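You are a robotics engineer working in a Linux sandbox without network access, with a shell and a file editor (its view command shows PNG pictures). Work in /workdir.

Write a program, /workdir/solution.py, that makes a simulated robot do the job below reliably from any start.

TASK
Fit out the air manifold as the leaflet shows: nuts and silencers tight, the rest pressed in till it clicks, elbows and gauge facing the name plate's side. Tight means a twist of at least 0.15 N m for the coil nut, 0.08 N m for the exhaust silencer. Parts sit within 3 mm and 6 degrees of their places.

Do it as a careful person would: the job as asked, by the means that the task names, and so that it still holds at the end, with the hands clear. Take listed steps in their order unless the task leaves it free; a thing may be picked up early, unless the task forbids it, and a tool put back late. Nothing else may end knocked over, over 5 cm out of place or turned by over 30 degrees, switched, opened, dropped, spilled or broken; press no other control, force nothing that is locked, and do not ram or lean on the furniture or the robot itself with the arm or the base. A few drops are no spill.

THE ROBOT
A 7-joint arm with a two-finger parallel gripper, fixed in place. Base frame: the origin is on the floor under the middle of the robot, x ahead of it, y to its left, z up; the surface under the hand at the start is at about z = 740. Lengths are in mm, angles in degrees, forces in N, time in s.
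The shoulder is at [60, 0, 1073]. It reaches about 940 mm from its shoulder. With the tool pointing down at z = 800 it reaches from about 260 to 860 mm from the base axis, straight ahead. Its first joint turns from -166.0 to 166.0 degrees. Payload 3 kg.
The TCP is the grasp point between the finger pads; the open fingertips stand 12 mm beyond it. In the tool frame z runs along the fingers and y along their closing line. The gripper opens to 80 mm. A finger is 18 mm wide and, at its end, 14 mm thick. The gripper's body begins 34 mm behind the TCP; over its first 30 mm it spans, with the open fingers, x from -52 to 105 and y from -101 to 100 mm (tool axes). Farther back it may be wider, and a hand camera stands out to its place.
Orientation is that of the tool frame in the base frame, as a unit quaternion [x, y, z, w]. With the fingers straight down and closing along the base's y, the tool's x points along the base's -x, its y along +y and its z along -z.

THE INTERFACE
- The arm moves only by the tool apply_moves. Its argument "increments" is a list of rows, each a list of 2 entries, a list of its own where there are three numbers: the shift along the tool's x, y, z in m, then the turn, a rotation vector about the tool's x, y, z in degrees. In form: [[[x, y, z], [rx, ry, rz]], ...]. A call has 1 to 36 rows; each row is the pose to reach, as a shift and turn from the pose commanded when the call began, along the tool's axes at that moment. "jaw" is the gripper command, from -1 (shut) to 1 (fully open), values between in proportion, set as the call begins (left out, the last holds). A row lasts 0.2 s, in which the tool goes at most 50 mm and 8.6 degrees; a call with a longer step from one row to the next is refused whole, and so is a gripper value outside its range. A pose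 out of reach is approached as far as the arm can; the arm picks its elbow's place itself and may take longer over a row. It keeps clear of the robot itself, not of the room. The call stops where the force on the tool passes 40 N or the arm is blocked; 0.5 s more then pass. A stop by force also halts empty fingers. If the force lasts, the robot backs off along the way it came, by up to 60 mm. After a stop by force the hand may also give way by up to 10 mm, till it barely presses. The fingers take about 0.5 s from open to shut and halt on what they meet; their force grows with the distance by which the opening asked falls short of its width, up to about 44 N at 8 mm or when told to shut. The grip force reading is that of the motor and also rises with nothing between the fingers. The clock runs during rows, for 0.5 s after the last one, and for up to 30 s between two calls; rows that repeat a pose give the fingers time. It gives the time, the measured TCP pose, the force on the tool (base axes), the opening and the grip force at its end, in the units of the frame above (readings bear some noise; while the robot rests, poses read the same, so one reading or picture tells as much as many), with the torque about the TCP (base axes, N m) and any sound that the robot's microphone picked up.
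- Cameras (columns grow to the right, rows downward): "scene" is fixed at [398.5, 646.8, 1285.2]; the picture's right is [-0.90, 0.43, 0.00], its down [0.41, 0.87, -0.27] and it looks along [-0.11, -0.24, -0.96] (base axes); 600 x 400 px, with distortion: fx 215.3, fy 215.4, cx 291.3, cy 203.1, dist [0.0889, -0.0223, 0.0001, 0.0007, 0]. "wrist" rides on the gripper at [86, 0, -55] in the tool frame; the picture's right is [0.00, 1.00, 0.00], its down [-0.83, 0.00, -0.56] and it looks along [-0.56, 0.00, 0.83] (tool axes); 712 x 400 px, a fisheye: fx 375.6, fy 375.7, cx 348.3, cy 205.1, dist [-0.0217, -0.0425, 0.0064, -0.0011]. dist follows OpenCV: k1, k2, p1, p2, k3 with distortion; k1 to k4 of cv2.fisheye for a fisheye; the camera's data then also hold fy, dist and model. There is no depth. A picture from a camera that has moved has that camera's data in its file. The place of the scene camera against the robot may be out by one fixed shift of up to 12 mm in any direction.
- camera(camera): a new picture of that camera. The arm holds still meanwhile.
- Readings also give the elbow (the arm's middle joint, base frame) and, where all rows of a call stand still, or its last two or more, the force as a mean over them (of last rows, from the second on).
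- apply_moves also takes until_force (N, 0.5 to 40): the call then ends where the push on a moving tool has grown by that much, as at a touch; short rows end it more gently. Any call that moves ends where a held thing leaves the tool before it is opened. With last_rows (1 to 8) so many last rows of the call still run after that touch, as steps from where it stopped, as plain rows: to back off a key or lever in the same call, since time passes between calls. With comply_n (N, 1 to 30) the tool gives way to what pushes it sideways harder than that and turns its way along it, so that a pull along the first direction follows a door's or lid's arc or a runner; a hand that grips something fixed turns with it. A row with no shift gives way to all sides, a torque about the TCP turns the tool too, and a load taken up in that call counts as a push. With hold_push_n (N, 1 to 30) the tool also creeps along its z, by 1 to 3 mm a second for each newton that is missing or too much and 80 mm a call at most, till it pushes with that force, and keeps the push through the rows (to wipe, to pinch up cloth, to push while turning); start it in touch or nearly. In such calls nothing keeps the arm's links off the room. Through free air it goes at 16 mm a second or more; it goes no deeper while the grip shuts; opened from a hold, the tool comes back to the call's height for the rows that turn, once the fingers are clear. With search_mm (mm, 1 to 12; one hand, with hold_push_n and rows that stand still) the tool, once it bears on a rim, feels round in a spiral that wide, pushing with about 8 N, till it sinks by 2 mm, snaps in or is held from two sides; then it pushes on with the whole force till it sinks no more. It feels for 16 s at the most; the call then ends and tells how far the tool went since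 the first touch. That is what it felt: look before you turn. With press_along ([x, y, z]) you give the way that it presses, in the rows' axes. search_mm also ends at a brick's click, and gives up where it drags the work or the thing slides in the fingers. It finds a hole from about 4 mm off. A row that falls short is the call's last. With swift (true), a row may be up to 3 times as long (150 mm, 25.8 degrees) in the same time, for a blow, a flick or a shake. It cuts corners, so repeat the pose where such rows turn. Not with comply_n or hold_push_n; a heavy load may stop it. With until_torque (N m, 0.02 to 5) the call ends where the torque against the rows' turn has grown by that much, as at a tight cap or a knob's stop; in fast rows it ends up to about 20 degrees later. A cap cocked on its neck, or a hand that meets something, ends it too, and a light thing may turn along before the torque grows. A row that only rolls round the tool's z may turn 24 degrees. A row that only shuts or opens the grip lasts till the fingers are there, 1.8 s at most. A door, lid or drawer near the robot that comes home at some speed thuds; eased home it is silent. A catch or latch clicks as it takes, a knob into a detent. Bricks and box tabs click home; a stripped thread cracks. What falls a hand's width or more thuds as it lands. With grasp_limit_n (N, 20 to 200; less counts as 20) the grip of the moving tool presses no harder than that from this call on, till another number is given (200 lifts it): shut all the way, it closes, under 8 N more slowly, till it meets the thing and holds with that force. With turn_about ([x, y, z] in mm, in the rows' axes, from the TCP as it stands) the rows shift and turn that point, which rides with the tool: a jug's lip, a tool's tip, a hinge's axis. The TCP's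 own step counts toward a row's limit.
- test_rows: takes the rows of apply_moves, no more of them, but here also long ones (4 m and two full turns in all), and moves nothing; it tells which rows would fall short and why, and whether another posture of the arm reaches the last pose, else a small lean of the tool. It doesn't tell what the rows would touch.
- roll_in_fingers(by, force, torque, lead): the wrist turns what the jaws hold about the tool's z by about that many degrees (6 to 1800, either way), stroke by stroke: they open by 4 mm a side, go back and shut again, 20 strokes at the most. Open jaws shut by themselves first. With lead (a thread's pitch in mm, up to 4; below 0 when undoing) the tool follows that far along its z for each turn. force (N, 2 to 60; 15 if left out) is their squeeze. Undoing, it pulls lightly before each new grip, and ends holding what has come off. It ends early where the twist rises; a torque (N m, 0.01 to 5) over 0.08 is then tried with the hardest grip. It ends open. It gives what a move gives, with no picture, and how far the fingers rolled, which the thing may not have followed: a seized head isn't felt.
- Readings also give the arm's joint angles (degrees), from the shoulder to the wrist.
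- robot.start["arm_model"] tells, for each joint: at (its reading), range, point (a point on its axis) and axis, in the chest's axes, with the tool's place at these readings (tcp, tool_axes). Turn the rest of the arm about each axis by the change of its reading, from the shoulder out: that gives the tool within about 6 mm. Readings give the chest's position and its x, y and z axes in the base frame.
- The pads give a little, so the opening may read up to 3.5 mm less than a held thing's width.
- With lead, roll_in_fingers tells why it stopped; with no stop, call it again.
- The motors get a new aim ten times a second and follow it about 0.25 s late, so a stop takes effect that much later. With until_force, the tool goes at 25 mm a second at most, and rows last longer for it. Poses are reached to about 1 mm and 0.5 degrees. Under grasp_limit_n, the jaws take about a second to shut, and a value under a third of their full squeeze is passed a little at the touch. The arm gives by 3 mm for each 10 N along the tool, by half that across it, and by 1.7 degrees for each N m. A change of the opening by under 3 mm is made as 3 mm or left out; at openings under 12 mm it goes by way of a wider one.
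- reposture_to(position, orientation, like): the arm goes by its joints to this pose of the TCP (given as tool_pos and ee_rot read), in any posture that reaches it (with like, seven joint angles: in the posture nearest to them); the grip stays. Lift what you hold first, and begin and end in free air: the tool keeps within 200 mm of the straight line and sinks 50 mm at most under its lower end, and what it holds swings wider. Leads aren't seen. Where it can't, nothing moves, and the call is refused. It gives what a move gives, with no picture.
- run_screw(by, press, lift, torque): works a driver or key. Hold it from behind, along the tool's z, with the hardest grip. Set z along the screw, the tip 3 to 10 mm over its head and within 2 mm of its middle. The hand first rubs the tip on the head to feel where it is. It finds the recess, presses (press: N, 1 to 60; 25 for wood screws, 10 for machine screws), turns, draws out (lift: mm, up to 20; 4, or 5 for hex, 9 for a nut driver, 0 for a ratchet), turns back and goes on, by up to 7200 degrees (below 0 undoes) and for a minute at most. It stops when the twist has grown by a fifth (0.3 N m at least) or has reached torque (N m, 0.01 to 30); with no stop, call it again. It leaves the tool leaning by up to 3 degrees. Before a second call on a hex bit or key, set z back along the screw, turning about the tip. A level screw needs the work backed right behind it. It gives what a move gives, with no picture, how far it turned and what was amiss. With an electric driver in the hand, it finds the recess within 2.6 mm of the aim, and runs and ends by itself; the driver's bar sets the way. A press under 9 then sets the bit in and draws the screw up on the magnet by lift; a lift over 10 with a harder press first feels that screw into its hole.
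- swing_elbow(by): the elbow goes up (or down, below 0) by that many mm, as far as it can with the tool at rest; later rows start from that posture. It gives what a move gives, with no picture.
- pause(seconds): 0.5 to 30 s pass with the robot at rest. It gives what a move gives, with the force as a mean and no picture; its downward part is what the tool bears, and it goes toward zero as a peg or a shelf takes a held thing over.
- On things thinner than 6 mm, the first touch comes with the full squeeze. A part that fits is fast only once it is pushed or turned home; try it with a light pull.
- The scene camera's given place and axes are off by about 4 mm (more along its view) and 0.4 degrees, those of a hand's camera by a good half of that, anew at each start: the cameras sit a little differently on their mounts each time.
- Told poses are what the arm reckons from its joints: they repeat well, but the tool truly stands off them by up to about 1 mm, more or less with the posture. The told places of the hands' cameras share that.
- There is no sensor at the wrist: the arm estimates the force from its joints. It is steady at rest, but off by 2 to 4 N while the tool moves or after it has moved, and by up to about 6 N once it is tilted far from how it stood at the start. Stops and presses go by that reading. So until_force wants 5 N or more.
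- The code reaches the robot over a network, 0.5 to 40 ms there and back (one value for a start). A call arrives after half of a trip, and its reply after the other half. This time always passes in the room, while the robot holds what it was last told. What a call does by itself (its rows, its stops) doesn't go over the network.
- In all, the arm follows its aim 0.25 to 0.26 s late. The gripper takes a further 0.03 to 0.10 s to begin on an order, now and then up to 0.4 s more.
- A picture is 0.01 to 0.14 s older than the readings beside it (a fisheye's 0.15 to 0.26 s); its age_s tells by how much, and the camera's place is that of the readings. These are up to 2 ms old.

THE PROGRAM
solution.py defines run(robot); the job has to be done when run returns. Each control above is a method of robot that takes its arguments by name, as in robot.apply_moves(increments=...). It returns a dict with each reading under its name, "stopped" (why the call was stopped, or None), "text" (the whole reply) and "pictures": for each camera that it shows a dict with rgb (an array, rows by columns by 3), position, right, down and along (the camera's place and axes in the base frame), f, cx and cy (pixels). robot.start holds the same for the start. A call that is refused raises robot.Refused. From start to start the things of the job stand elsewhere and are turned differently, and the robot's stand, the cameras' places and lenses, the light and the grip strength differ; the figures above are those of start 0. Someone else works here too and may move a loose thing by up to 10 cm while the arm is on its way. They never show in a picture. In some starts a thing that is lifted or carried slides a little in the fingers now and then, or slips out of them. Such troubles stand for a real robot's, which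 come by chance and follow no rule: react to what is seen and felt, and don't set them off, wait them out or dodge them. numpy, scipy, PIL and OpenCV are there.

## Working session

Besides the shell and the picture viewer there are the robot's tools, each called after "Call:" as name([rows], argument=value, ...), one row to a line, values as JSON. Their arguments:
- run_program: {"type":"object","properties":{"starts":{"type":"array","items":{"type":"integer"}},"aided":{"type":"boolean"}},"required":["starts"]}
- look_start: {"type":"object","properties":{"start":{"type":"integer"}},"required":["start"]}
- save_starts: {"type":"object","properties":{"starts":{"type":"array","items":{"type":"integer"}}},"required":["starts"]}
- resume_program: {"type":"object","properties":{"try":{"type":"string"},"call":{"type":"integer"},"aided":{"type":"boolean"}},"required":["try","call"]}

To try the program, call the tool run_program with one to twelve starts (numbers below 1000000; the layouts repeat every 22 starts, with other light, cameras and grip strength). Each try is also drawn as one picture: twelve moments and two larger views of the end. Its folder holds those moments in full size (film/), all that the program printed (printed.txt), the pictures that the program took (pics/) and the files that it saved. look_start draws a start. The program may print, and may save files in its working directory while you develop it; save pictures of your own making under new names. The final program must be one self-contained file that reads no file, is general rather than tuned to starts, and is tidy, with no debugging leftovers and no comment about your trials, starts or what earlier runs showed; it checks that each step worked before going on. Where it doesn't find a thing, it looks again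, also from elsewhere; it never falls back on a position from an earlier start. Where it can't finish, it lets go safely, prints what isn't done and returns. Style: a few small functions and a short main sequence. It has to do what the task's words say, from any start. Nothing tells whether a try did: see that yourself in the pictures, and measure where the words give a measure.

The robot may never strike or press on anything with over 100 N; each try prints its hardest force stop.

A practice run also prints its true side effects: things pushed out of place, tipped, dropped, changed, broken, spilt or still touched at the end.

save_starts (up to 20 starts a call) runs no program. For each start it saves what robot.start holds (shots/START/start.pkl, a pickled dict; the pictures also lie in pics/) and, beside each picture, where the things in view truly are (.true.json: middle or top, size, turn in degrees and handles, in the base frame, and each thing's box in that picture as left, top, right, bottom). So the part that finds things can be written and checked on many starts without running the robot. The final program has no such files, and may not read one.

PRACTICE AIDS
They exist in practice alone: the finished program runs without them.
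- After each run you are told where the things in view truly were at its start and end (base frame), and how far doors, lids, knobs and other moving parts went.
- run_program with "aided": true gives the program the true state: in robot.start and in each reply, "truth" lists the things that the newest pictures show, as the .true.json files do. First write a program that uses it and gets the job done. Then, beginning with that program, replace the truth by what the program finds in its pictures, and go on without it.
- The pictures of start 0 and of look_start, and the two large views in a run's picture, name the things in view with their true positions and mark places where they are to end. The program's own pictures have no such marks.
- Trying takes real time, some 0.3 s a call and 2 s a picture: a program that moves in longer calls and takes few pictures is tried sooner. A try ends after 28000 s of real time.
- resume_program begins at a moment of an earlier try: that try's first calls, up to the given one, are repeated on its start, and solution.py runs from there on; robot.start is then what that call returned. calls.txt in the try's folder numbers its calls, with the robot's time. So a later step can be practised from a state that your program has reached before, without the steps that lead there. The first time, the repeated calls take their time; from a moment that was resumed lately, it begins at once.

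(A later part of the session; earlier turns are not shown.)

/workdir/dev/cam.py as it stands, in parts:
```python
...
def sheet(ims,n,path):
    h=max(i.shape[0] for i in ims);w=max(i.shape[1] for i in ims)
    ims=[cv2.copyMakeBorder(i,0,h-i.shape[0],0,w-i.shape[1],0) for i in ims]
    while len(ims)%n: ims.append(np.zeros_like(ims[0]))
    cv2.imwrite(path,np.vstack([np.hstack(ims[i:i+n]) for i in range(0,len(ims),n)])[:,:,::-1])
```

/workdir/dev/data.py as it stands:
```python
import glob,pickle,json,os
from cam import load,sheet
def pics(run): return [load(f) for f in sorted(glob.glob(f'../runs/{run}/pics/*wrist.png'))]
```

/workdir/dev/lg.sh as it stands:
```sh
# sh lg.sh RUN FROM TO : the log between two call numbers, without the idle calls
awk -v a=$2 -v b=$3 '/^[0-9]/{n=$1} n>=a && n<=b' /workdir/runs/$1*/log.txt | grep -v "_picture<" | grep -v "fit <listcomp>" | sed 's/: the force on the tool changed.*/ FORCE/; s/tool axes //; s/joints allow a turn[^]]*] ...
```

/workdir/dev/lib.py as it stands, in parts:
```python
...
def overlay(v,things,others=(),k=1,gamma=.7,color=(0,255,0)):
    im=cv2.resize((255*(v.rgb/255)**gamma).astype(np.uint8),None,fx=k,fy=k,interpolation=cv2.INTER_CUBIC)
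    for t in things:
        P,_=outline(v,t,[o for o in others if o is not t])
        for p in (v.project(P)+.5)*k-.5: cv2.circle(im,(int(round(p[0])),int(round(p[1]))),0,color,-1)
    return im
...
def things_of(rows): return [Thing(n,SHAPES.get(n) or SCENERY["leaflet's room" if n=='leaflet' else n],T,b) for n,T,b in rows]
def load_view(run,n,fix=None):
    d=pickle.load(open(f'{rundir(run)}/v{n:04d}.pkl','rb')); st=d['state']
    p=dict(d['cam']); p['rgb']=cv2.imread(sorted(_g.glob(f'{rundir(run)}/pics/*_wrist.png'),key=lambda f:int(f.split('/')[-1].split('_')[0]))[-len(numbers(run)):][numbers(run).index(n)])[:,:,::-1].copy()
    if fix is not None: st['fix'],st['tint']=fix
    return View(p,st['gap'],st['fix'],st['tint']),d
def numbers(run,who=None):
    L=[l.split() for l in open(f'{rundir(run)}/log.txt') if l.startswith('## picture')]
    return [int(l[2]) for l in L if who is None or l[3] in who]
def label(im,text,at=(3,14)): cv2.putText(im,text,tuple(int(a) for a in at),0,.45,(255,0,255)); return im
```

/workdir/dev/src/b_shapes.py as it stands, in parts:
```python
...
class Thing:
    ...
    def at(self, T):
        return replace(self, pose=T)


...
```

View /workdir/runs/016_start68/film.png

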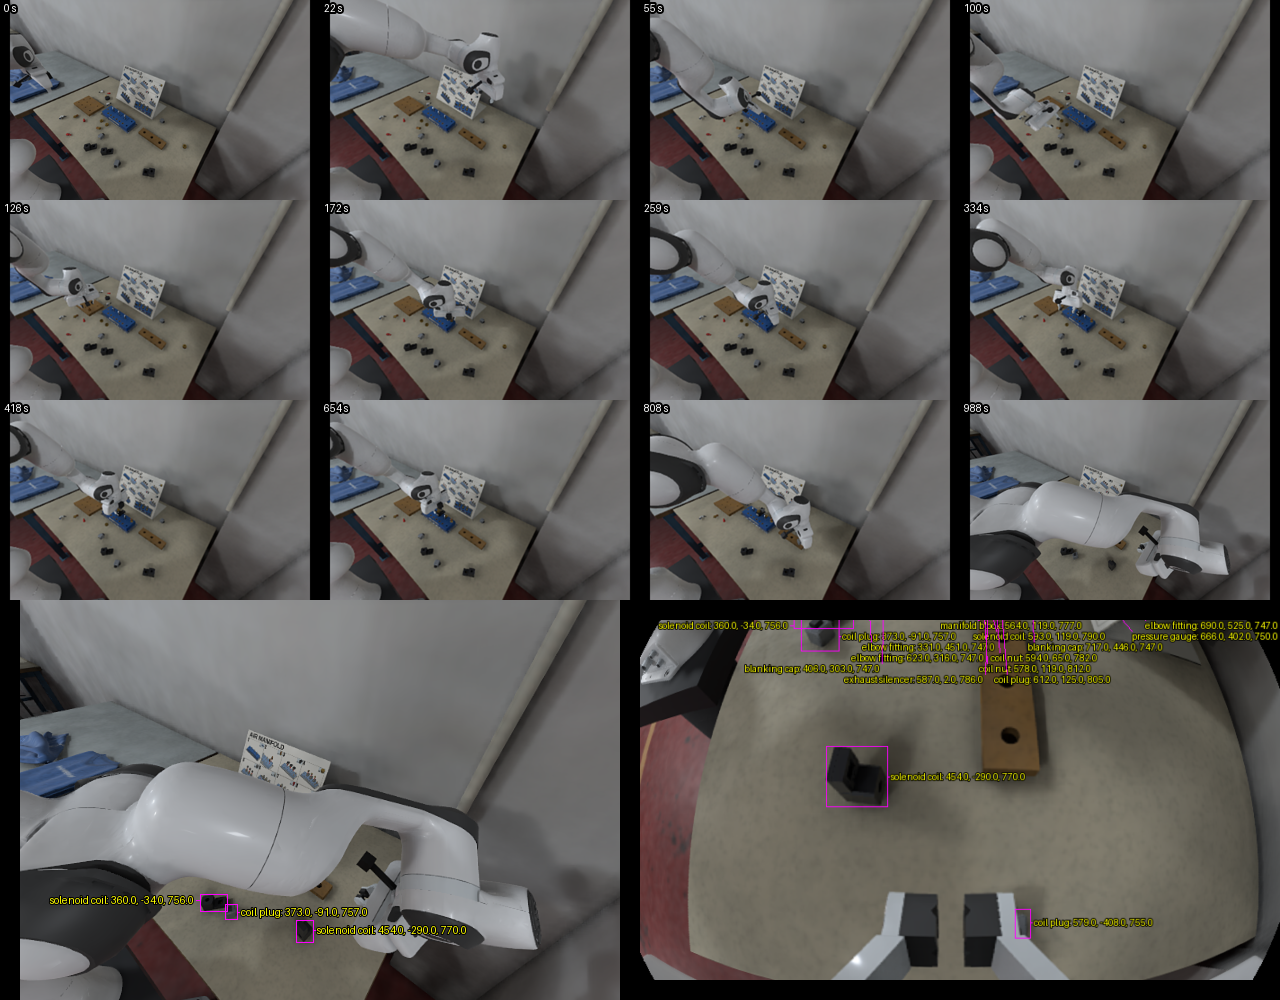

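```bash
cd /workdir/dev && sh lg.sh 016 251 440 200 | grep -v "grip<take\|grip<look"
```

```text
252 t702.5 swing<travel<take [374.7, -86.1, 822.0] F[-0.9, -0.9, 0.8] gap 71.2 q7 -178 
253 t704.6 swing<travel<take [351.5, -136.9, 801.9] F[-1.1, -0.8, -0.2] gap 71.2 q7 -156 
## picture 255 take
##   fit take plug [ 2.1 -0.1 -1.2] [1.1 0.  1.8] agree 0.13
256 t707.1 move<take<take [349.3, -136.8, 801.9] F[1.0, -0.2, -0.2] gap 41.3 q7 -156 
257 t709.6 move<take<take [349.3, -137.0, 756.6] F[-0.2, -1.1, -0.3] gap 41.3 q7 -170 
259 t712.1 move<go_straight<travel [348.5, -136.8, 850.5] F[-0.6, -0.1, -1.5] gap 30.6 q7 -138 
260 t714.7 swing<travel<insert [573.8, -81.6, 875.0] F[-0.5, -0.5, 0.4] gap 30.6 q7 -76 
261 t717.2 swing<travel<insert [588.3, -182.1, 850.1] F[1.3, 0.3, -1.2] gap 30.6 q7 -14 
262 t718.5 move<go_straight<travel [588.4, -182.2, 787.6] F[2.5, 1.2, -0.5] gap 30.6 q7 -14 
## picture 264 sight
##   fit sight plug [-1.5  0.4  0.9] [ 0.2 -1.3  0. ] agree 0.40
##   fit sight plug rack [-1.1 -0.   1. ] [ 0. -0. -0.] agree 0.77
265 t720.5 move<insert<stand_in_rack [588.7, -182.6, 785.3] F[3.5, 1.3, 1.1] gap 30.6 q7 -14 
266 t722.0 move<insert<stand_in_rack [588.9, -182.9, 774.0] F[2.0, 1.3, 1.6] gap 30.6 q7 -14 
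267 t722.9 move<grip<let_go [588.8, -182.9, 773.0] F[1.5, 1.0, -1.6] gap 35.6 q7 -14 
268 t724.4 move<let_go<stand_in_rack [588.4, -182.9, 818.2] F[1.0, 0.2, -0.1] gap 35.6 q7 -14 
## MOVE plug [ 584.8 -182.3  763.8] -> block [610.  120.4 786.9] w 26 lean 0 0 cost 1.9 cpu 42
270 t726.4 move<go_straight<travel [588.8, -182.8, 850.3] F[2.6, 0.8, -1.6] gap 65.7 q7 -15 
271 t728.1 swing<travel<take [606.9, -184.3, 824.3] F[-0.3, 0.5, 1.2] gap 65.7 q7 27 
272 t729.8 swing<travel<take [584.9, -179.9, 850.6] F[-0.6, 0.8, -0.4] gap 65.7 q7 69 
273 t730.7 move<go_straight<travel [585.1, -180.1, 810.6] F[-1.4, 1.3, -0.2] gap 65.7 q7 68 
## picture 275 take
##   fit take plug [ 0.2 -0.1 -1. ] [-0.   2.1  0.1] agree 0.48
276 t733.0 move<take<take [585.0, -180.0, 810.7] F[-1.7, 1.2, -0.4] gap 35.6 q7 68 
277 t734.9 move<take<take [585.0, -180.3, 776.8] F[-0.4, 1.1, -0.6] gap 35.6 q7 68 
279 t737.0 move<go_straight<travel [584.4, -180.0, 816.4] F[-0.1, -0.2, 0.7] gap 25.4 q7 69 
280 t739.0 swing<travel<insert [609.4, 121.1, 863.6] F[1.0, 0.2, -1.8] gap 25.4 q7 14 
281 t739.9 move<go_straight<travel [610.4, 120.7, 822.9] F[0.8, 0.0, -1.9] gap 25.4 q7 13 
## picture 283 sight
##   fit sight plug [-0.1  0.3  0.6] [0.3 0.3 0. ] agree 0.41
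##   fit sight block [ 0.3 -0.4 -0.3] [-0.1  0.   0.1] agree 0.53
284 t741.9 move<insert<seat_part [609.3, 120.0, 822.3] F[0.5, 0.8, -1.0] gap 25.4 q7 13 
285 t744.3 move<insert<seat_part [609.0, 119.9, 809.6] F[-0.4, 0.1, -0.2] gap 25.4 q7 13  | stopped in row 6 FORCE
286 t746.4 move<push<press_home [609.5, 120.3, 809.5] F[-3.0, -1.0, 15.7] gap 25.4 q7 13 
287 t748.5 move<push<press_home [610.1, 120.5, 809.6] F[-5.5, 0.4, 25.6] gap 25.4 q7 13 
288 t750.6 move<push<press_home [610.6, 120.6, 809.5] F[-7.2, -0.8, 27.9] gap 25.4 q7 13 
289 t752.7 move<push<press_home [610.7, 120.5, 809.5] F[-5.2, 0.7, 28.9] gap 25.4 q7 13 
290 t754.7 move<grip<let_go [611.1, 120.5, 809.4] F[0.3, -1.1, 0.1] gap 31.3 q7 13 
291 t756.2 move<let_go<seat_part [609.3, 119.6, 840.3] F[-0.7, -0.2, -1.2] gap 31.3 q7 13 
292 t757.1 move<grip<seat_part [609.3, 119.6, 840.3] F[-0.6, 0.0, -1.1] gap 60.3 q7 13 
## picture 294 seat_part
##   fit seat_part plug [-1.   0.4 -1.3] [0.4 0.6 0.3] agree 0.33
##   presence seat_part plug [0.55, 0.64]
## Trying again: the plug is not fast in its seat.
295 t759.1 move<grip<let_go [609.3, 119.6, 840.3] F[-0.5, 0.0, -1.3] gap 65.3 q7 13 
296 t760.6 move<let_go<free_the_hand [609.1, 119.2, 885.5] F[-0.1, -0.2, -0.1] gap 65.3 q7 13 
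## MOVE plug [613.3 120.3 797.6] -> block [610.  120.4 786.9] w 26 lean 0 -1 cost 2.7 cpu 43
298 t764.3 swing<travel<take [610.3, 119.1, 865.1] F[-0.1, -0.7, 0.0] gap 65.3 q7 -76 
299 t767.1 swing<travel<take [610.6, 120.5, 844.8] F[0.9, -0.1, 0.2] gap 65.3 q7 -166 
## picture 301 take
## Trying again: the plug is no longer where it was.
302 t769.5 move<grip<let_go [610.6, 120.6, 844.9] F[1.2, -0.3, 0.2] gap 70.3 q7 -166 
303 t771.0 move<let_go<free_the_hand [611.1, 120.3, 889.5] F[1.2, -1.0, -1.2] gap 70.3 q7 -166 
## MOVE plug [400.3  85.4 753. ] -> plug rack [ 585.  -241.8  756. ] w 31 lean 25 -65 cost 16.7 cpu 44
305 t774.9 swing<travel<take [540.2, 155.8, 861.3] F[-0.2, 0.1, -0.6] gap 70.3 q7 -138 
306 t777.3 swing<travel<take [393.2, 84.1, 850.4] F[1.4, 0.5, -1.5] gap 70.3 q7 -107 
307 t778.4 move<go_straight<travel [393.4, 85.2, 802.0] F[-0.3, -0.3, -0.5] gap 70.3 q7 -101 
## picture 309 take
##   fit take plug [ 0.2 -0.7 -0.1] [ 0.1 -0.   0.3] agree 0.30
310 t780.8 move<take<take [393.0, 84.3, 801.7] F[0.8, -0.5, 0.0] gap 41.3 q7 -101 
311 t783.3 move<take<take [393.2, 83.9, 756.5] F[-1.3, 0.0, -0.3] gap 41.3 q7 -100 
313 t786.3 move<go_straight<travel [393.3, 84.6, 889.7] F[0.4, -1.0, -0.7] gap 30.6 q7 -110 
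314 t789.5 swing<travel<insert [545.0, 44.2, 936.8] F[-0.1, 0.6, -0.1] gap 30.6 q7 -72 
315 t791.6 swing<travel<insert [623.9, -34.9, 918.2] F[1.0, 0.2, -0.5] gap 30.6 q7 -36 
316 t793.7 swing<travel<insert [629.9, -131.5, 871.4] F[0.2, -1.4, -0.1] gap 30.6 q7 1 
317 t795.8 swing<travel<insert [584.6, -246.0, 889.9] F[1.8, -0.8, 1.4] gap 30.6 q7 38 
318 t797.5 move<go_straight<travel [585.2, -246.1, 787.4] F[1.6, 0.8, -0.1] gap 30.6 q7 31 
## picture 320 sight
##   fit sight plug [-1.9 -0.6  1.3] [-0.3 -1.3  0. ] agree 0.50
##   fit sight plug rack [-0.9  0.4  0.6] [-0.1 -0.   0. ] agree 0.82
321 t799.4 move<insert<stand_in_rack [585.8, -247.1, 786.0] F[-0.6, -1.0, 1.6] gap 30.6 q7 31 
322 t800.9 move<insert<stand_in_rack [585.5, -246.7, 774.7] F[0.9, -0.3, 0.2] gap 30.6 q7 30 
323 t801.8 move<grip<let_go [585.5, -246.7, 774.7] F[1.0, -0.3, 0.6] gap 35.5 q7 30 
324 t803.3 move<let_go<stand_in_rack [585.5, -246.5, 818.8] F[1.2, -0.4, 1.8] gap 35.5 q7 33 
## MOVE plug [ 587.5 -243.1  764.1] -> block [610.  120.4 786.9] w 26 lean 0 0 cost 1.6 cpu 45
326 t805.2 move<go_straight<travel [585.8, -247.1, 849.8] F[0.5, 0.2, 1.3] gap 65.5 q7 35 
327 t807.4 swing<travel<take [585.5, -241.3, 850.4] F[1.6, 1.2, -1.1] gap 65.5 q7 4 
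328 t808.4 move<go_straight<travel [585.1, -242.2, 811.5] F[0.6, -0.3, -1.2] gap 65.5 q7 4 
## picture 330 take
##   fit take plug [-0.5 -0.8 -0.2] [-0.2  1.8 -1.8] agree 0.59
331 t810.7 move<take<take [585.9, -243.5, 811.2] F[0.9, 0.4, 0.9] gap 35.5 q7 3 
332 t812.6 move<take<take [585.7, -243.5, 776.4] F[-0.2, -0.3, -0.3] gap 35.5 q7 3 
334 t814.4 move<go_straight<travel [585.6, -243.2, 816.5] F[-0.3, 0.6, -2.2] gap 26.0 q7 3 
335 t816.3 swing<travel<insert [609.6, 120.5, 863.8] F[-0.9, -1.4, -0.8] gap 26.0 q7 13 
336 t817.2 move<go_straight<travel [613.9, 121.1, 840.5] F[-4.5, -0.1, 35.9] gap 25.6 q7 13 
## picture 338 sight
##   fit sight plug [ 1.4 -0.3 -1.5] [-0.1  1.6 -0.1] agree 0.31
##   fit sight block [-0.  -0.2 -0.1] [-0.1  0.   0.1] agree 0.54
339 t819.2 move<insert<seat_part [614.6, 121.3, 839.2] F[-4.6, 1.1, 37.1] gap 25.5 q7 14 
340 t820.0 move<insert<seat_part [615.6, 121.8, 838.2] F[-0.8, 0.0, 3.4] gap 26.0 q7 14  | stops so far: 1, the hardest at 41 N | stopped in row 2: the force on the tool passed its limit at 41 N (the 
341 t836.9 move<push<insert [615.2, 127.2, 836.5] F[-1.5, 1.3, 5.6] gap 26.0 q7 14  | the tool went since the first touch: [-0.4, 5.4, -1.6] | stops so far: 1, the hardest at 41 N
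## Trying again: the plug did not go into its hole.
342 t838.0 move<go_straight<travel [615.3, 126.3, 853.8] F[-0.1, 0.1, -0.3] gap 26.0 q7 14  | stops so far: 1, the hardest at 41 N
343 t840.8 swing<travel<lay_down [592.1, -384.1, 813.3] F[0.4, -0.3, -1.5] gap 26.0 q7 26 stops so far: 1, the hardest at 41 N
344 t841.7 move<go_straight<travel [592.4, -384.3, 784.7] F[-0.4, 1.1, -0.4] gap 26.0 q7 26  | stops so far: 1, the hardest at 41 N
345 t844.2 move<lay_down<free_the_hand [591.3, -385.0, 769.1] F[1.0, 0.3, -1.2] gap 26.0 q7 26  | stops so far: 1, the hardest at 41 N
346 t845.4 move<grip<let_go [591.3, -385.0, 769.1] F[1.2, 0.2, -0.9] gap 30.9 q7 26  | stops so far: 1, the hardest at 41 N
347 t846.9 move<let_go<lay_down [591.5, -385.3, 813.5] F[1.3, 0.2, 0.0] gap 30.9 q7 26  | stops so far: 1, the hardest at 41 N
348 t847.6 move<grip<let_go [591.4, -385.3, 813.5] F[1.3, 0.5, 0.1] gap 36.0 q7 26  | stops so far: 1, the hardest at 41 N
349 t849.1 move<let_go<free_the_hand [591.5, -385.6, 859.4] F[0.1, 0.8, -0.5] gap 36.0 q7 25  | stops so far: 1, the hardest at 41 N
351 t852.0 swing<travel<look_down_at [585.3, -425.5, 863.9] F[-1.3, -0.1, -0.5] gap 80.0 q7 44 stops so far: 1, the hardest at 41 N
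## picture 353 look_down_at
## MOVE plug [ 742.  -154.7  752.9] -> table [ 330.  -394.7  752.9] w 31 lean 0 0 cost 9.3 cpu 50
355 t862.0 swing<travel<take [742.7, -148.4, 841.5] F[-0.5, -0.1, -0.6] gap 71.0 q7 -96 stops so far: 1, the hardest at 41 N
## picture 357 take
##   fit take plug [-0.   0.1 -0. ] [ 0.  -0.  -0.2] agree 0.24
358 t864.7 move<take<take [742.6, -148.6, 841.4] F[0.2, 0.1, -0.7] gap 41.0 q7 -96  | stops so far: 1, the hardest at 41 N
359 t868.8 move<take<take [742.3, -148.5, 756.1] F[-1.1, 0.2, -0.2] gap 41.0 q7 -96  | stops so far: 1, the hardest at 41 N
361 t871.1 move<go_straight<travel [741.5, -149.0, 836.0] F[0.8, -0.9, -1.9] gap 30.6 q7 -96  | stops so far: 1, the hardest at 41 N
362 t873.4 swing<travel<lay_down [331.5, -379.3, 802.0] F[0.5, 0.5, -0.5] gap 30.6 q7 -144 stops so far: 1, the hardest at 41 N
363 t874.3 move<go_straight<travel [332.4, -379.1, 771.0] F[-0.3, 0.0, -1.1] gap 30.6 q7 -144  | stops so far: 1, the hardest at 41 N
364 t876.0 move<lay_down<fit_part [332.2, -379.1, 756.4] F[-0.6, -0.6, -0.9] gap 30.6 q7 -144  | stops so far: 1, the hardest at 41 N
365 t876.9 move<grip<let_go [332.2, -379.1, 756.3] F[-0.6, -0.6, -0.4] gap 35.6 q7 -144  | stops so far: 1, the hardest at 41 N
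366 t878.4 move<let_go<lay_down [331.8, -378.8, 801.1] F[0.8, -0.1, -0.7] gap 35.6 q7 -144  | stops so far: 1, the hardest at 41 N
368 t884.5 swing<travel<look_down_at [352.8, -419.6, 859.0] F[0.2, 0.4, -0.6] gap 80.0 q7 2 stops so far: 1, the hardest at 41 N
## picture 370 look_down_at
## MOVE plug [ 331.1 -384.8  752.9] -> plug rack [ 585.1 -179.8  756. ] w 31 lean 25 -65 cost 13.4 cpu 53
372 t890.1 swing<travel<take [404.3, -369.1, 794.5] F[-0.8, -0.3, -1.1] gap 71.0 q7 3 stops so far: 1, the hardest at 41 N
373 t891.8 swing<travel<take [331.3, -377.2, 850.5] F[1.1, -0.6, -1.4] gap 71.0 q7 3 stops so far: 1, the hardest at 41 N
374 t892.9 move<go_straight<travel [331.4, -377.9, 802.0] F[2.0, 1.7, -2.0] gap 71.0 q7 -0  | stops so far: 1, the hardest at 41 N
## picture 376 take
##   fit take plug [ 0.4  0.7 -0.2] [ 0.5 -0.   1.2] agree 0.28
377 t895.2 move<take<take [332.5, -377.0, 802.3] F[-0.5, -0.6, -1.4] gap 41.0 q7 0  | stops so far: 1, the hardest at 41 N
378 t897.7 move<take<take [332.4, -377.0, 756.5] F[0.9, 0.2, 0.3] gap 41.0 q7 6  | stops so far: 1, the hardest at 41 N
380 t901.1 move<go_straight<travel [332.2, -377.6, 940.9] F[0.4, 1.4, -1.7] gap 0.0 q7 11  | heard: thud | stops so far: 1, the hardest at 41 N | stopped in row 10: the held thing left the tool; the c
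## Trying again: the hand was stopped.
381 t902.0 move<grip<let_go [332.3, -377.7, 940.7] F[0.4, 1.5, -1.7] gap 4.0 q7 11  | stops so far: 1, the hardest at 41 N
382 t903.5 move<let_go<free_the_hand [332.3, -377.8, 986.2] F[1.1, 1.1, -0.5] gap 4.0 q7 11  | stops so far: 1, the hardest at 41 N
## MOVE plug [ 570.6 -352.2  757.1] -> table [ 323.3 -388.   764.9] w 31 lean 30 -60 cost 17.5 cpu 55
384 t908.8 swing<travel<take [403.1, -376.3, 799.3] F[-0.1, 0.1, -1.4] gap 71.2 q7 -53 stops so far: 1, the hardest at 41 N
385 t910.6 swing<travel<take [493.7, -349.2, 762.1] F[-0.9, 0.4, 1.7] gap 68.2 q7 -92 stops so far: 2, the hardest at 78 N | stopped: the force on the tool passed its limit at 78 N (the readings are f
## Trying again: the arm was stopped on its way.
386 t911.3 move<grip<let_go [493.7, -349.1, 762.5] F[-0.2, 1.1, 2.2] gap 73.1 q7 -92  | stops so far: 2, the hardest at 78 N
387 t912.8 move<let_go<free_the_hand [493.0, -349.3, 806.9] F[-0.1, 0.1, -1.8] gap 73.2 q7 -88  | stops so far: 2, the hardest at 78 N
## MOVE plug [ 570.6 -352.2  757.1] -> table [ 323.3 -388.   764.9] w 31 lean 30 -60 cost 17.8 cpu 58
389 t916.7 move<go_straight<travel [492.7, -348.8, 849.7] F[-0.7, 0.2, -1.2] gap 70.2 q7 -85  | stops so far: 2, the hardest at 78 N
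390 t918.1 swing<travel<take [569.4, -353.2, 849.9] F[-1.1, -0.8, 0.2] gap 70.2 q7 -116 stops so far: 2, the hardest at 78 N
391 t919.2 move<go_straight<travel [569.4, -353.5, 801.5] F[0.0, -1.0, -0.5] gap 70.2 q7 -120  | stops so far: 2, the hardest at 78 N
## picture 393 take
##   fit take plug [ 1.1 -0.1 -0.6] [0.9 0.  1.6] agree 0.16
394 t921.6 move<take<take [568.2, -354.0, 801.7] F[-0.6, 0.6, 0.2] gap 41.2 q7 -119  | stops so far: 2, the hardest at 78 N
395 t924.1 move<take<take [568.0, -353.9, 756.9] F[0.0, -1.3, -0.7] gap 41.2 q7 -122  | stops so far: 2, the hardest at 78 N
397 t926.6 move<go_straight<travel [568.4, -353.7, 850.7] F[-0.5, -0.3, -0.6] gap 34.6 q7 -115  | stops so far: 2, the hardest at 78 N
398 t932.5 swing<travel<lay_down [333.0, -385.6, 850.0] F[1.3, -1.6, -1.5] gap 34.6 q7 23 stops so far: 2, the hardest at 78 N
399 t933.8 move<go_straight<travel [332.2, -386.2, 781.8] F[-1.1, -0.2, -1.0] gap 34.6 q7 14  | stops so far: 2, the hardest at 78 N
400 t935.5 move<lay_down<fit_part [332.1, -385.9, 767.0] F[-0.3, 0.2, 0.2] gap 34.6 q7 12  | stops so far: 2, the hardest at 78 N
401 t936.4 move<grip<let_go [332.1, -385.9, 767.0] F[-0.4, 0.1, 0.3] gap 39.6 q7 12  | stops so far: 2, the hardest at 78 N
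402 t937.9 move<let_go<lay_down [332.6, -385.8, 812.6] F[0.6, 0.4, -0.1] gap 39.6 q7 18  | stops so far: 2, the hardest at 78 N
404 t940.8 move<go_straight<travel [332.6, -385.7, 821.7] F[0.6, 0.0, -0.9] gap 79.6 q7 19  | stops so far: 2, the hardest at 78 N
405 t942.6 swing<travel<look_down_at [387.9, -371.3, 848.7] F[-0.8, -0.8, 1.2] gap 79.6 q7 11 stops so far: 2, the hardest at 78 N
406 t944.5 swing<travel<look_down_at [352.9, -420.4, 871.3] F[0.0, 0.4, 1.4] gap 79.6 q7 3 stops so far: 2, the hardest at 78 N
## picture 408 look_down_at
## MOVE plug [ 337.4 -387.1  752.9] -> table [ 535.  -377.5  752.9] w 31 lean 0 0 cost 8.8 cpu 61
410 t950.8 swing<travel<take [336.9, -392.8, 800.9] F[-1.0, 0.3, 0.7] gap 70.6 q7 38 stops so far: 2, the hardest at 78 N
## picture 412 take
##   fit take plug [0.4 0.6 0. ] [ 0. -0.  1.] agree 0.20
413 t953.9 move<take<take [336.9, -392.9, 801.0] F[-0.5, -0.1, 1.0] gap 40.6 q7 38  | stops so far: 2, the hardest at 78 N
414 t956.4 move<take<take [337.7, -392.7, 756.0] F[-1.5, 0.0, 0.1] gap 40.6 q7 39  | stops so far: 2, the hardest at 78 N
416 t958.4 move<go_straight<travel [337.1, -392.6, 805.8] F[-0.6, -0.1, -1.2] gap 30.8 q7 39  | stops so far: 2, the hardest at 78 N
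417 t960.6 swing<travel<lay_down [532.2, -393.3, 800.7] F[0.0, 0.1, -0.9] gap 30.8 q7 50 stops so far: 2, the hardest at 78 N
418 t961.7 move<go_straight<travel [532.1, -393.0, 771.2] F[1.1, -0.8, -1.2] gap 30.8 q7 50  | stops so far: 2, the hardest at 78 N
419 t963.4 move<lay_down<fit_part [532.3, -393.2, 755.9] F[0.0, 0.9, 0.1] gap 30.7 q7 50  | stops so far: 2, the hardest at 78 N
420 t965.1 move<grip<let_go [533.5, -392.7, 756.0] F[0.6, 0.3, -0.7] gap 35.8 q7 50  | stops so far: 2, the hardest at 78 N
421 t966.6 move<let_go<lay_down [532.6, -393.2, 800.9] F[0.5, 2.2, -1.3] gap 35.8 q7 51  | stops so far: 2, the hardest at 78 N
423 t970.9 swing<travel<look_down_at [572.2, -386.9, 858.4] F[1.6, 0.4, 0.9] gap 80.0 q7 -27 stops so far: 2, the hardest at 78 N
## picture 425 look_down_at
## MOVE plug [ 532.7 -387.8  752.9] -> plug rack [ 585.  -241.8  756. ] w 31 lean -50 40 cost 17.6 cpu 65
427 t976.6 swing<travel<take [532.9, -396.3, 811.5] F[0.2, -0.2, 0.4] gap 71.0 q7 31 stops so far: 2, the hardest at 78 N
## picture 429 take
##   fit take plug [-0.2  0.3 -0.2] [ 0.4 -0.  -0.3] agree 0.37
430 t978.4 move<take<take [532.8, -396.2, 811.4] F[0.3, 0.0, 0.5] gap 41.0 q7 31  | stops so far: 2, the hardest at 78 N
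431 t981.1 move<take<take [533.6, -395.9, 756.5] F[-0.3, 1.0, 1.0] gap 41.0 q7 29  | stops so far: 2, the hardest at 78 N
433 t983.5 move<go_straight<travel [533.0, -396.0, 837.0] F[0.7, -0.1, -0.6] gap 0.0 q7 31  | stops so far: 2, the hardest at 78 N | stopped in row 5: the held thing left the tool; the commanded pose 
## Trying again: the hand was stopped.
434 t984.4 move<grip<let_go [533.2, -395.9, 837.4] F[1.6, -0.6, 0.6] gap 4.0 q7 31  | stops so far: 2, the hardest at 78 N
435 t985.9 move<let_go<free_the_hand [532.5, -395.8, 882.6] F[0.2, 0.3, 1.1] gap 4.0 q7 33  | stops so far: 2, the hardest at 78 N
## Stopped: the plug could not be fitted. Not fitted: plug, elbow.
436 t987.0 move<grip<let_go [532.6, -395.7, 882.6] F[0.2, 0.0, 1.2] gap 8.1 q7 33  | stops so far: 2, the hardest at 78 N
437 t988.5 move<let_go<run [532.9, -395.6, 926.7] F[-1.0, -0.1, 1.1] gap 8.1 q7 35  | stops so far: 2, the hardest at 78 N
```

```bash
cd /workdir/dev && sed -n '285,292p;383,386p' ../runs/016_start68/calls.txt | cut -c1-420; cat > t_show.py <<'E'
from lib import *
def show(run,ns,k=1,cols=2,after=True):
    ims=[]; N=numbers(run)
    for n in ns:
        v,d=load_view(run,n); st=d['state']
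        th=things_of(st['fitted'])+things_of(st['loose'])+[t.at(v.tool@t.pose) for t in things_of(st['held'])]
        ims.append(label(overlay(v,th,things_of(st['scenery'])+th,k),f"{n} {d['who']}"))
    sheet(ims,cols,'/tmp/a.png')
if __name__=='__main__': show(sys.argv[1],list(map(int,sys.argv[2:])))
E
python t_show.py 016_start68 248 255 264 283 294 301
```

```text
285 744.3 s apply_moves
286 746.4 s apply_moves
287 748.5 s apply_moves
288 750.6 s apply_moves
289 752.7 s apply_moves
290 754.7 s apply_moves
291 756.2 s apply_moves
292 757.1 s apply_moves
383 906.5 s apply_moves
384 908.8 s reposture_to
385 910.6 s reposture_to
386 911.3 s apply_moves
```

View /tmp/a.png

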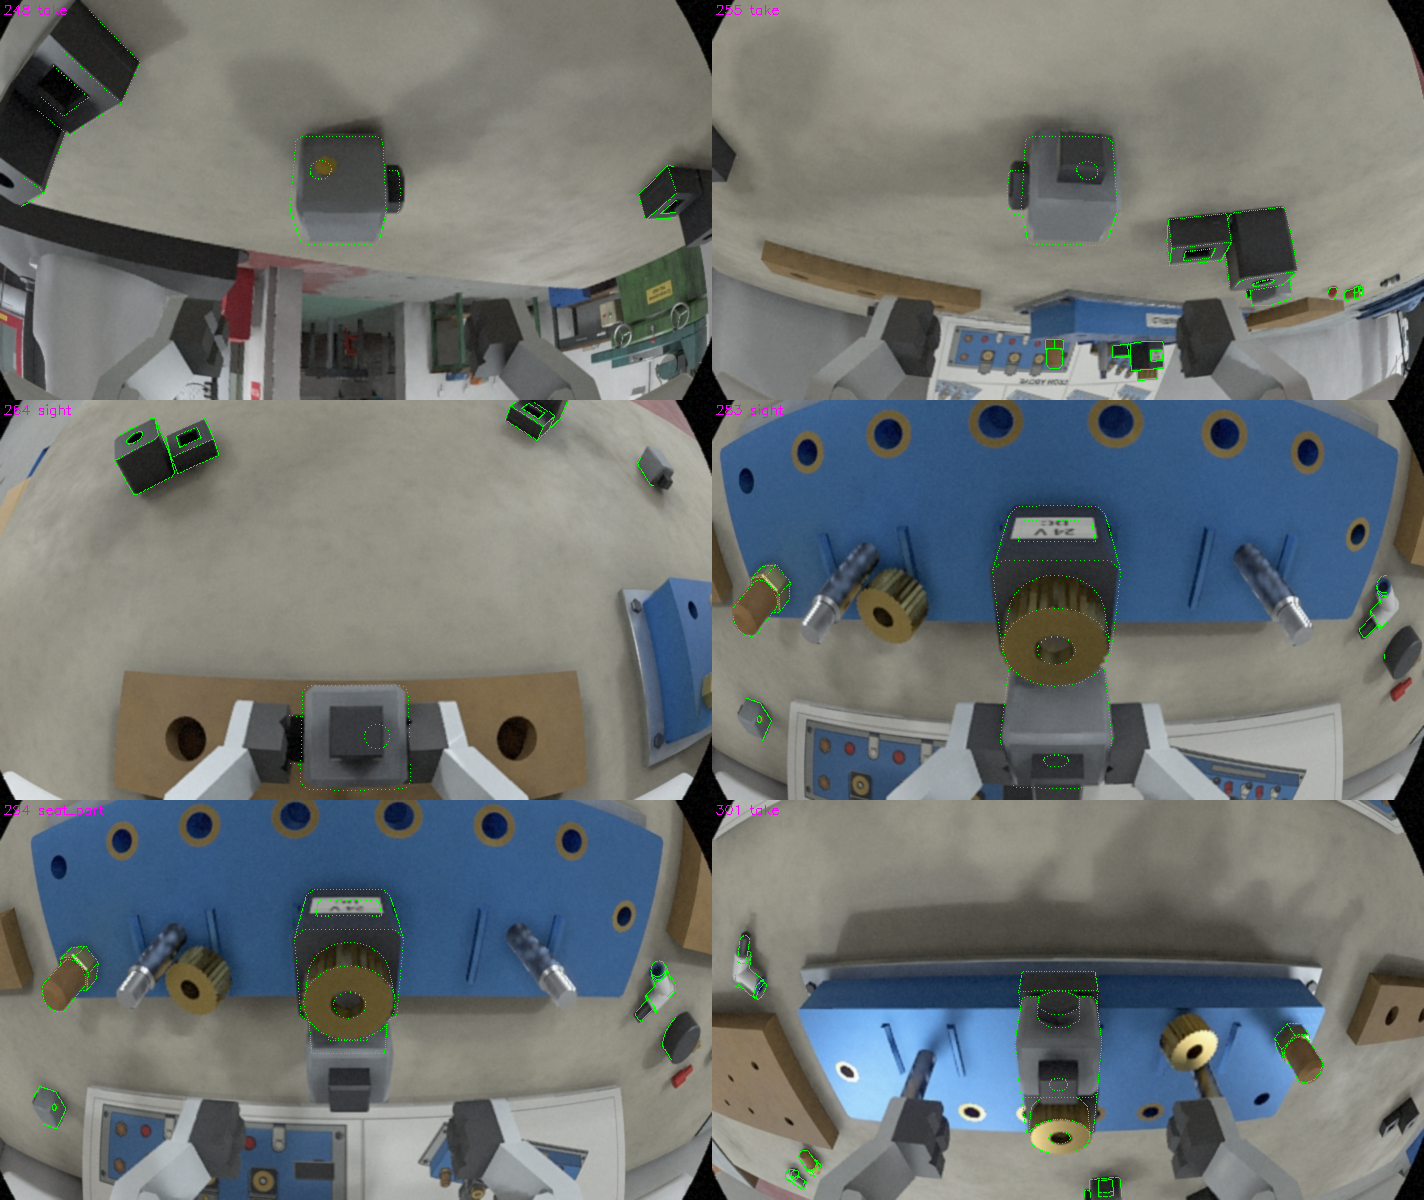

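```bash
cd /workdir/dev && wc -l src/*.py && cat mk.sh && cat src/a_geometry.py src/b_shapes.py
```

```text
   70 src/a_geometry.py
  124 src/b_shapes.py
  277 src/c_view.py
   60 src/d_parts.py
  118 src/e_arm.py
   88 src/f_room.py
  128 src/g_plan.py
  165 src/h_bench.py
  214 src/i_job.py
 1244 total
# sh mk.sh [extra.py ...]: development build; "sh mk.sh final" builds the clean one
if [ "$1" = final ]; then cat src/*.py > ../solution.py; else cat src/*.py debug.py "$@" > ../solution.py; fi
"""Fits out the air manifold in the leaflet's order.

Lengths are in mm, angles in degrees; a pose is a 4 x 4 matrix in the base frame.
"""
from copy import copy
from dataclasses import dataclass, replace
from itertools import islice, product
from operator import attrgetter, itemgetter

import cv2
import numpy as np
from scipy.spatial import ConvexHull
from scipy.spatial.transform import Rotation

# ---------------------------------------------------------------- poses

X, Y, Z = np.eye(3)
norm = np.linalg.norm
inv = np.linalg.inv
first, cost_of = itemgetter(0), attrgetter("cost")


def pose(place=(0, 0, 0), axes=np.eye(3)):
    T = np.eye(4)
    T[:3, :3], T[:3, 3] = axes, place
    return T


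def shift(x=0.0, y=0.0, z=0.0):
    return pose((x, y, z))


def turn(axis, angle=1.0):
    return pose(axes=cv2.Rodrigues(np.radians(np.multiply(axis, float(angle))))[0])


def carry(T, points):
    return np.asarray(points, float) @ T[:3, :3].T + T[:3, 3]


def raised(T, height):
    return shift(z=height) @ T


def nudged(T, twist):
    """T shifted by twist[:3] and turned about its own origin by twist[3:]."""
    return pose(T[:3, 3] + twist[:3], (turn(twist[3:]) @ T)[:3, :3])


def twist_between(A, B):
    rotation = Rotation.from_matrix(B[:3, :3] @ A[:3, :3].T)
    return np.r_[B[:3, 3] - A[:3, 3], rotation.as_rotvec(degrees=True)]


def heading(v):
    return np.degrees(np.arctan2(v[1], v[0]))


def unit(v):
    return v / np.maximum(norm(v, axis=-1, keepdims=True), 1e-9)


def angle_between(a, b):
    return np.degrees(np.arccos(np.clip(unit(a) @ unit(b), -1, 1)))


def wrapped(angle):
    return (angle + 180) % 360 - 180


# ---------------------------------------------------------------- shapes

class Solid:
    """A convex piece of one colour, with points spread along its edges."""

    def __init__(self, colour, corners, at=np.eye(4), step=1.0):
        self.colour, self.corners = colour, carry(at, corners)
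        self.centre = (self.corners.min(0) + self.corners.max(0)) / 2
        self.radius = norm(self.corners - self.centre, axis=1).max()
        hull = ConvexHull(self.corners)
        self.planes = np.unique(hull.equations.round(4), axis=0)
        samples = []
        for i, (facet, others) in enumerate(zip(hull.simplices, hull.neighbors)):
            for k, j in enumerate(others):
                n1, n2 = hull.equations[i, :3], hull.equations[j, :3]
                if i < j and n1 @ n2 < 0.999:
                    a, b = self.corners[np.delete(facet, k)]
                    count = max(1, round(norm(b - a) / step))
                    samples += [(a + (b - a) * (s + 0.5) / count, unit(b - a), n1, n2) for s in range(count)]
        self.edges = np.array(samples)

    def depth(self, eye, rays):
        """How far each ray runs till it meets the solid."""
        slope = rays @ self.planes[:, :3].T
        t = -(self.planes[:, :3] @ eye + self.planes[:, 3]) / np.where(slope == 0, 1e-12, slope)
        enter, leave = np.where(slope < 0, t, 0).max(1), np.where(slope >= 0, t, np.inf).min(1)
        return np.where(enter < leave, enter, np.inf)


def rod(colour, *rings, sides=20, at=np.eye(4)):
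    """A round or many-sided bar along z; each ring is (z, width)."""
    a = np.arange(sides) * 2 * np.pi / sides
    return Solid(colour, [(w / 2 * np.cos(t), w / 2 * np.sin(t), z) for z, w in rings for t in a], at)


def box(colour, xs, ys, zs, bevel=(0, 0, 0), at=np.eye(4), step=1.0):
    corners = np.array([(x, y, z) for x in xs for y in ys for z in zs], float)
    inward = np.sign(corners.mean(0) - corners) * bevel
    cut = [corners + inward * (1 - np.eye(3)[k]) for k in range(3) if bevel[k]]
    return Solid(colour, np.vstack(cut or [corners]), at, step)


def disc(colour, width, x, y, z, at=np.eye(4)):
    return rod(colour, (z - 0.1, width), (z + 0.05, width), at=at @ shift(x, y))


def stem(colour):
    return rod(colour, (-14, 6), (-13.2, 7.6), (0, 7.6))


@dataclass(eq=False)
class Thing:
    name: str
    solids: list
    pose: np.ndarray
    blur: float = 0.0  # the distance from which a loose part was made out; 0 where the hand put it in a hole

    def corners(self):
        return carry(self.pose, np.vstack([s.corners for s in self.solids]))

    def centre(self):
        corners = np.vstack([s.corners for s in self.solids])
        return carry(self.pose, (corners.min(0) + corners.max(0)) / 2)

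    def at(self, T):
        return replace(self, pose=T)


# ---------------------------------------------------------------- the things of the job

# A part's z points up from its shoulder when it is fitted; its -y then faces the name plate's side.
FRONT = turn(X, 90)
SHAPES = {
    "silencer": [rod("bronze", (9, 15), (25.5, 15), (28, 10)), rod("brass", (0, 19.5), (9, 19.5), sides=6, at=turn(Z, 30)),
                 rod("brass", (-5, 9.2), (0, 9.2))],
    "coil": [box("black", (-14, 14), (-15, 15), (0, 32), (2.5, 2.5, 0)), box("black", (-14, 14), (17, 45), (0, 14)),
             disc("black", 11.3, 0, 0, 32), box("black", (-7.2, 7.2), (23.8, 38.2), (13.9, 14.05)),
             box("white", (-9, 9), (-15.05, -14.9), (11, 23))],
    "nut": [rod("brass", (0, 22.6), (12, 22.6), sides=28), disc("brass", 8, 0, 0, 12)],
    "plug": [box("grey", (-13, 13), (-13, 13), (0, 26), (1.5, 1.5, 1.5)), box("black", (-5.9, 5.9), (-5.9, 5.9), (-8, 0)),
             rod("black", (-18, 14), (-13, 14), sides=8, at=shift(z=13) @ FRONT @ turn(Z, 22.5)),
             disc("brass", 6, 0, -5, 26.3)],
    "elbow": [rod("white", (0, 14), (22, 14), (24, 10)), rod("white", (0, 13.6), (20, 13.6), at=shift(z=16) @ FRONT),
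              rod("blue", (20, 12), (23, 12), at=shift(z=16) @ FRONT), stem("black")],
    "cap": [rod("red", (0, 14), (15, 14), (16, 12)), stem("red")],
    "gauge": [rod("black", (-10, 38.5), (-9, 40.5), (9, 40.5), (10, 38.5), sides=32, at=shift(z=33) @ FRONT),
              disc("white", 35, 0, 0, 10, at=shift(z=33) @ FRONT),
              box("brass", (-6.8, 6.8), (-6.8, 6.8), (0, 14)), stem("brass")],
}

# The ways in which a part can rest on a flat top, the likely ones first.
UPRIGHT, UPTURNED, SIDES = np.eye(4), turn(X, 180), [turn(Y, 90), turn(Y, -90)]
RESTS = {
    "silencer": ([turn(Y, 93.4)], [UPRIGHT, UPTURNED]),
    "coil": ([UPRIGHT], SIDES + [FRONT, UPTURNED]),
    "nut": ([UPRIGHT], [FRONT]),
    "plug": (SIDES, [inv(FRONT), UPTURNED, UPRIGHT]),
    "elbow": (SIDES, [UPRIGHT, UPTURNED, inv(FRONT)]),
    "cap": (SIDES[:1], [UPRIGHT, UPTURNED]),
    "gauge": ([FRONT, inv(FRONT)], []),
}

# The block and the racks have their origin in the middle of their top.
PORTS = [(x, -26) for x in range(-80, 81, 32)] + [(-117, 0)]
EXHAUSTS = [(117, 23), (117, -23)]
STEMS = [(0, 14), (-64, 14), (64, 14)]
STEM_HOLES = [(x, y) for x in (-85, -35, 15) for y in (-34, 8)] + [(75, 30)]
THREAD_HOLES = [(-60, 48), (75, -34)]
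PEG_HOLES = [(-62, 0), (0, 0), (62, 0)]
TABLE_TOP, LEAFLET_SLOPE = 740.0, turn(X, 62)
SCENERY = {
    "table": [box("table", (-600, 600), (-350, 350), (-0.2, 0), step=8)],
    "leaflet": [box("hidden", (-210, 210), (0, 297), (-0.2, 0), at=LEAFLET_SLOPE, step=6)],
    "leaflet's room": [Solid("hidden", [(x, *at) for x in (-213, 213) for at in ((-3, 0), (138, 265), (240, 0))], step=500)],
    "block": [box("blue", (-134, 134), (-42, 42), (-30, 0), step=3),
              box("grey", (-150, 150), (-50, 50), (-34, -30), step=6),
              box("white", (-55, 55), (-42.3, -42), (-23, -8.5), step=6)]
             + [disc("brass", 15, *at, 0) for at in PORTS] + [disc("black", 8.9, *at, 0.1) for at in PORTS]
             + [disc("black", 10.3, *at, 0) for at in EXHAUSTS]
             + [rod("grey", *rings, at=shift(*at)) for at in STEMS for rings in (((0, 10), (30, 10)), ((30, 8), (41, 8)))],
    "rack": [box("wood", (-110, 110), (-65, 65), (-20, 0), step=3)]
            + [disc("black", 8.4, *at, 0) for at in STEM_HOLES] + [disc("black", 10.2, *at, 0) for at in THREAD_HOLES],
    "plug rack": [box("wood", (-95, 95), (-25, 25), (-16, 0), step=3)] + [disc("black", 17.4, *at, 0) for at in PEG_HOLES],
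}
```

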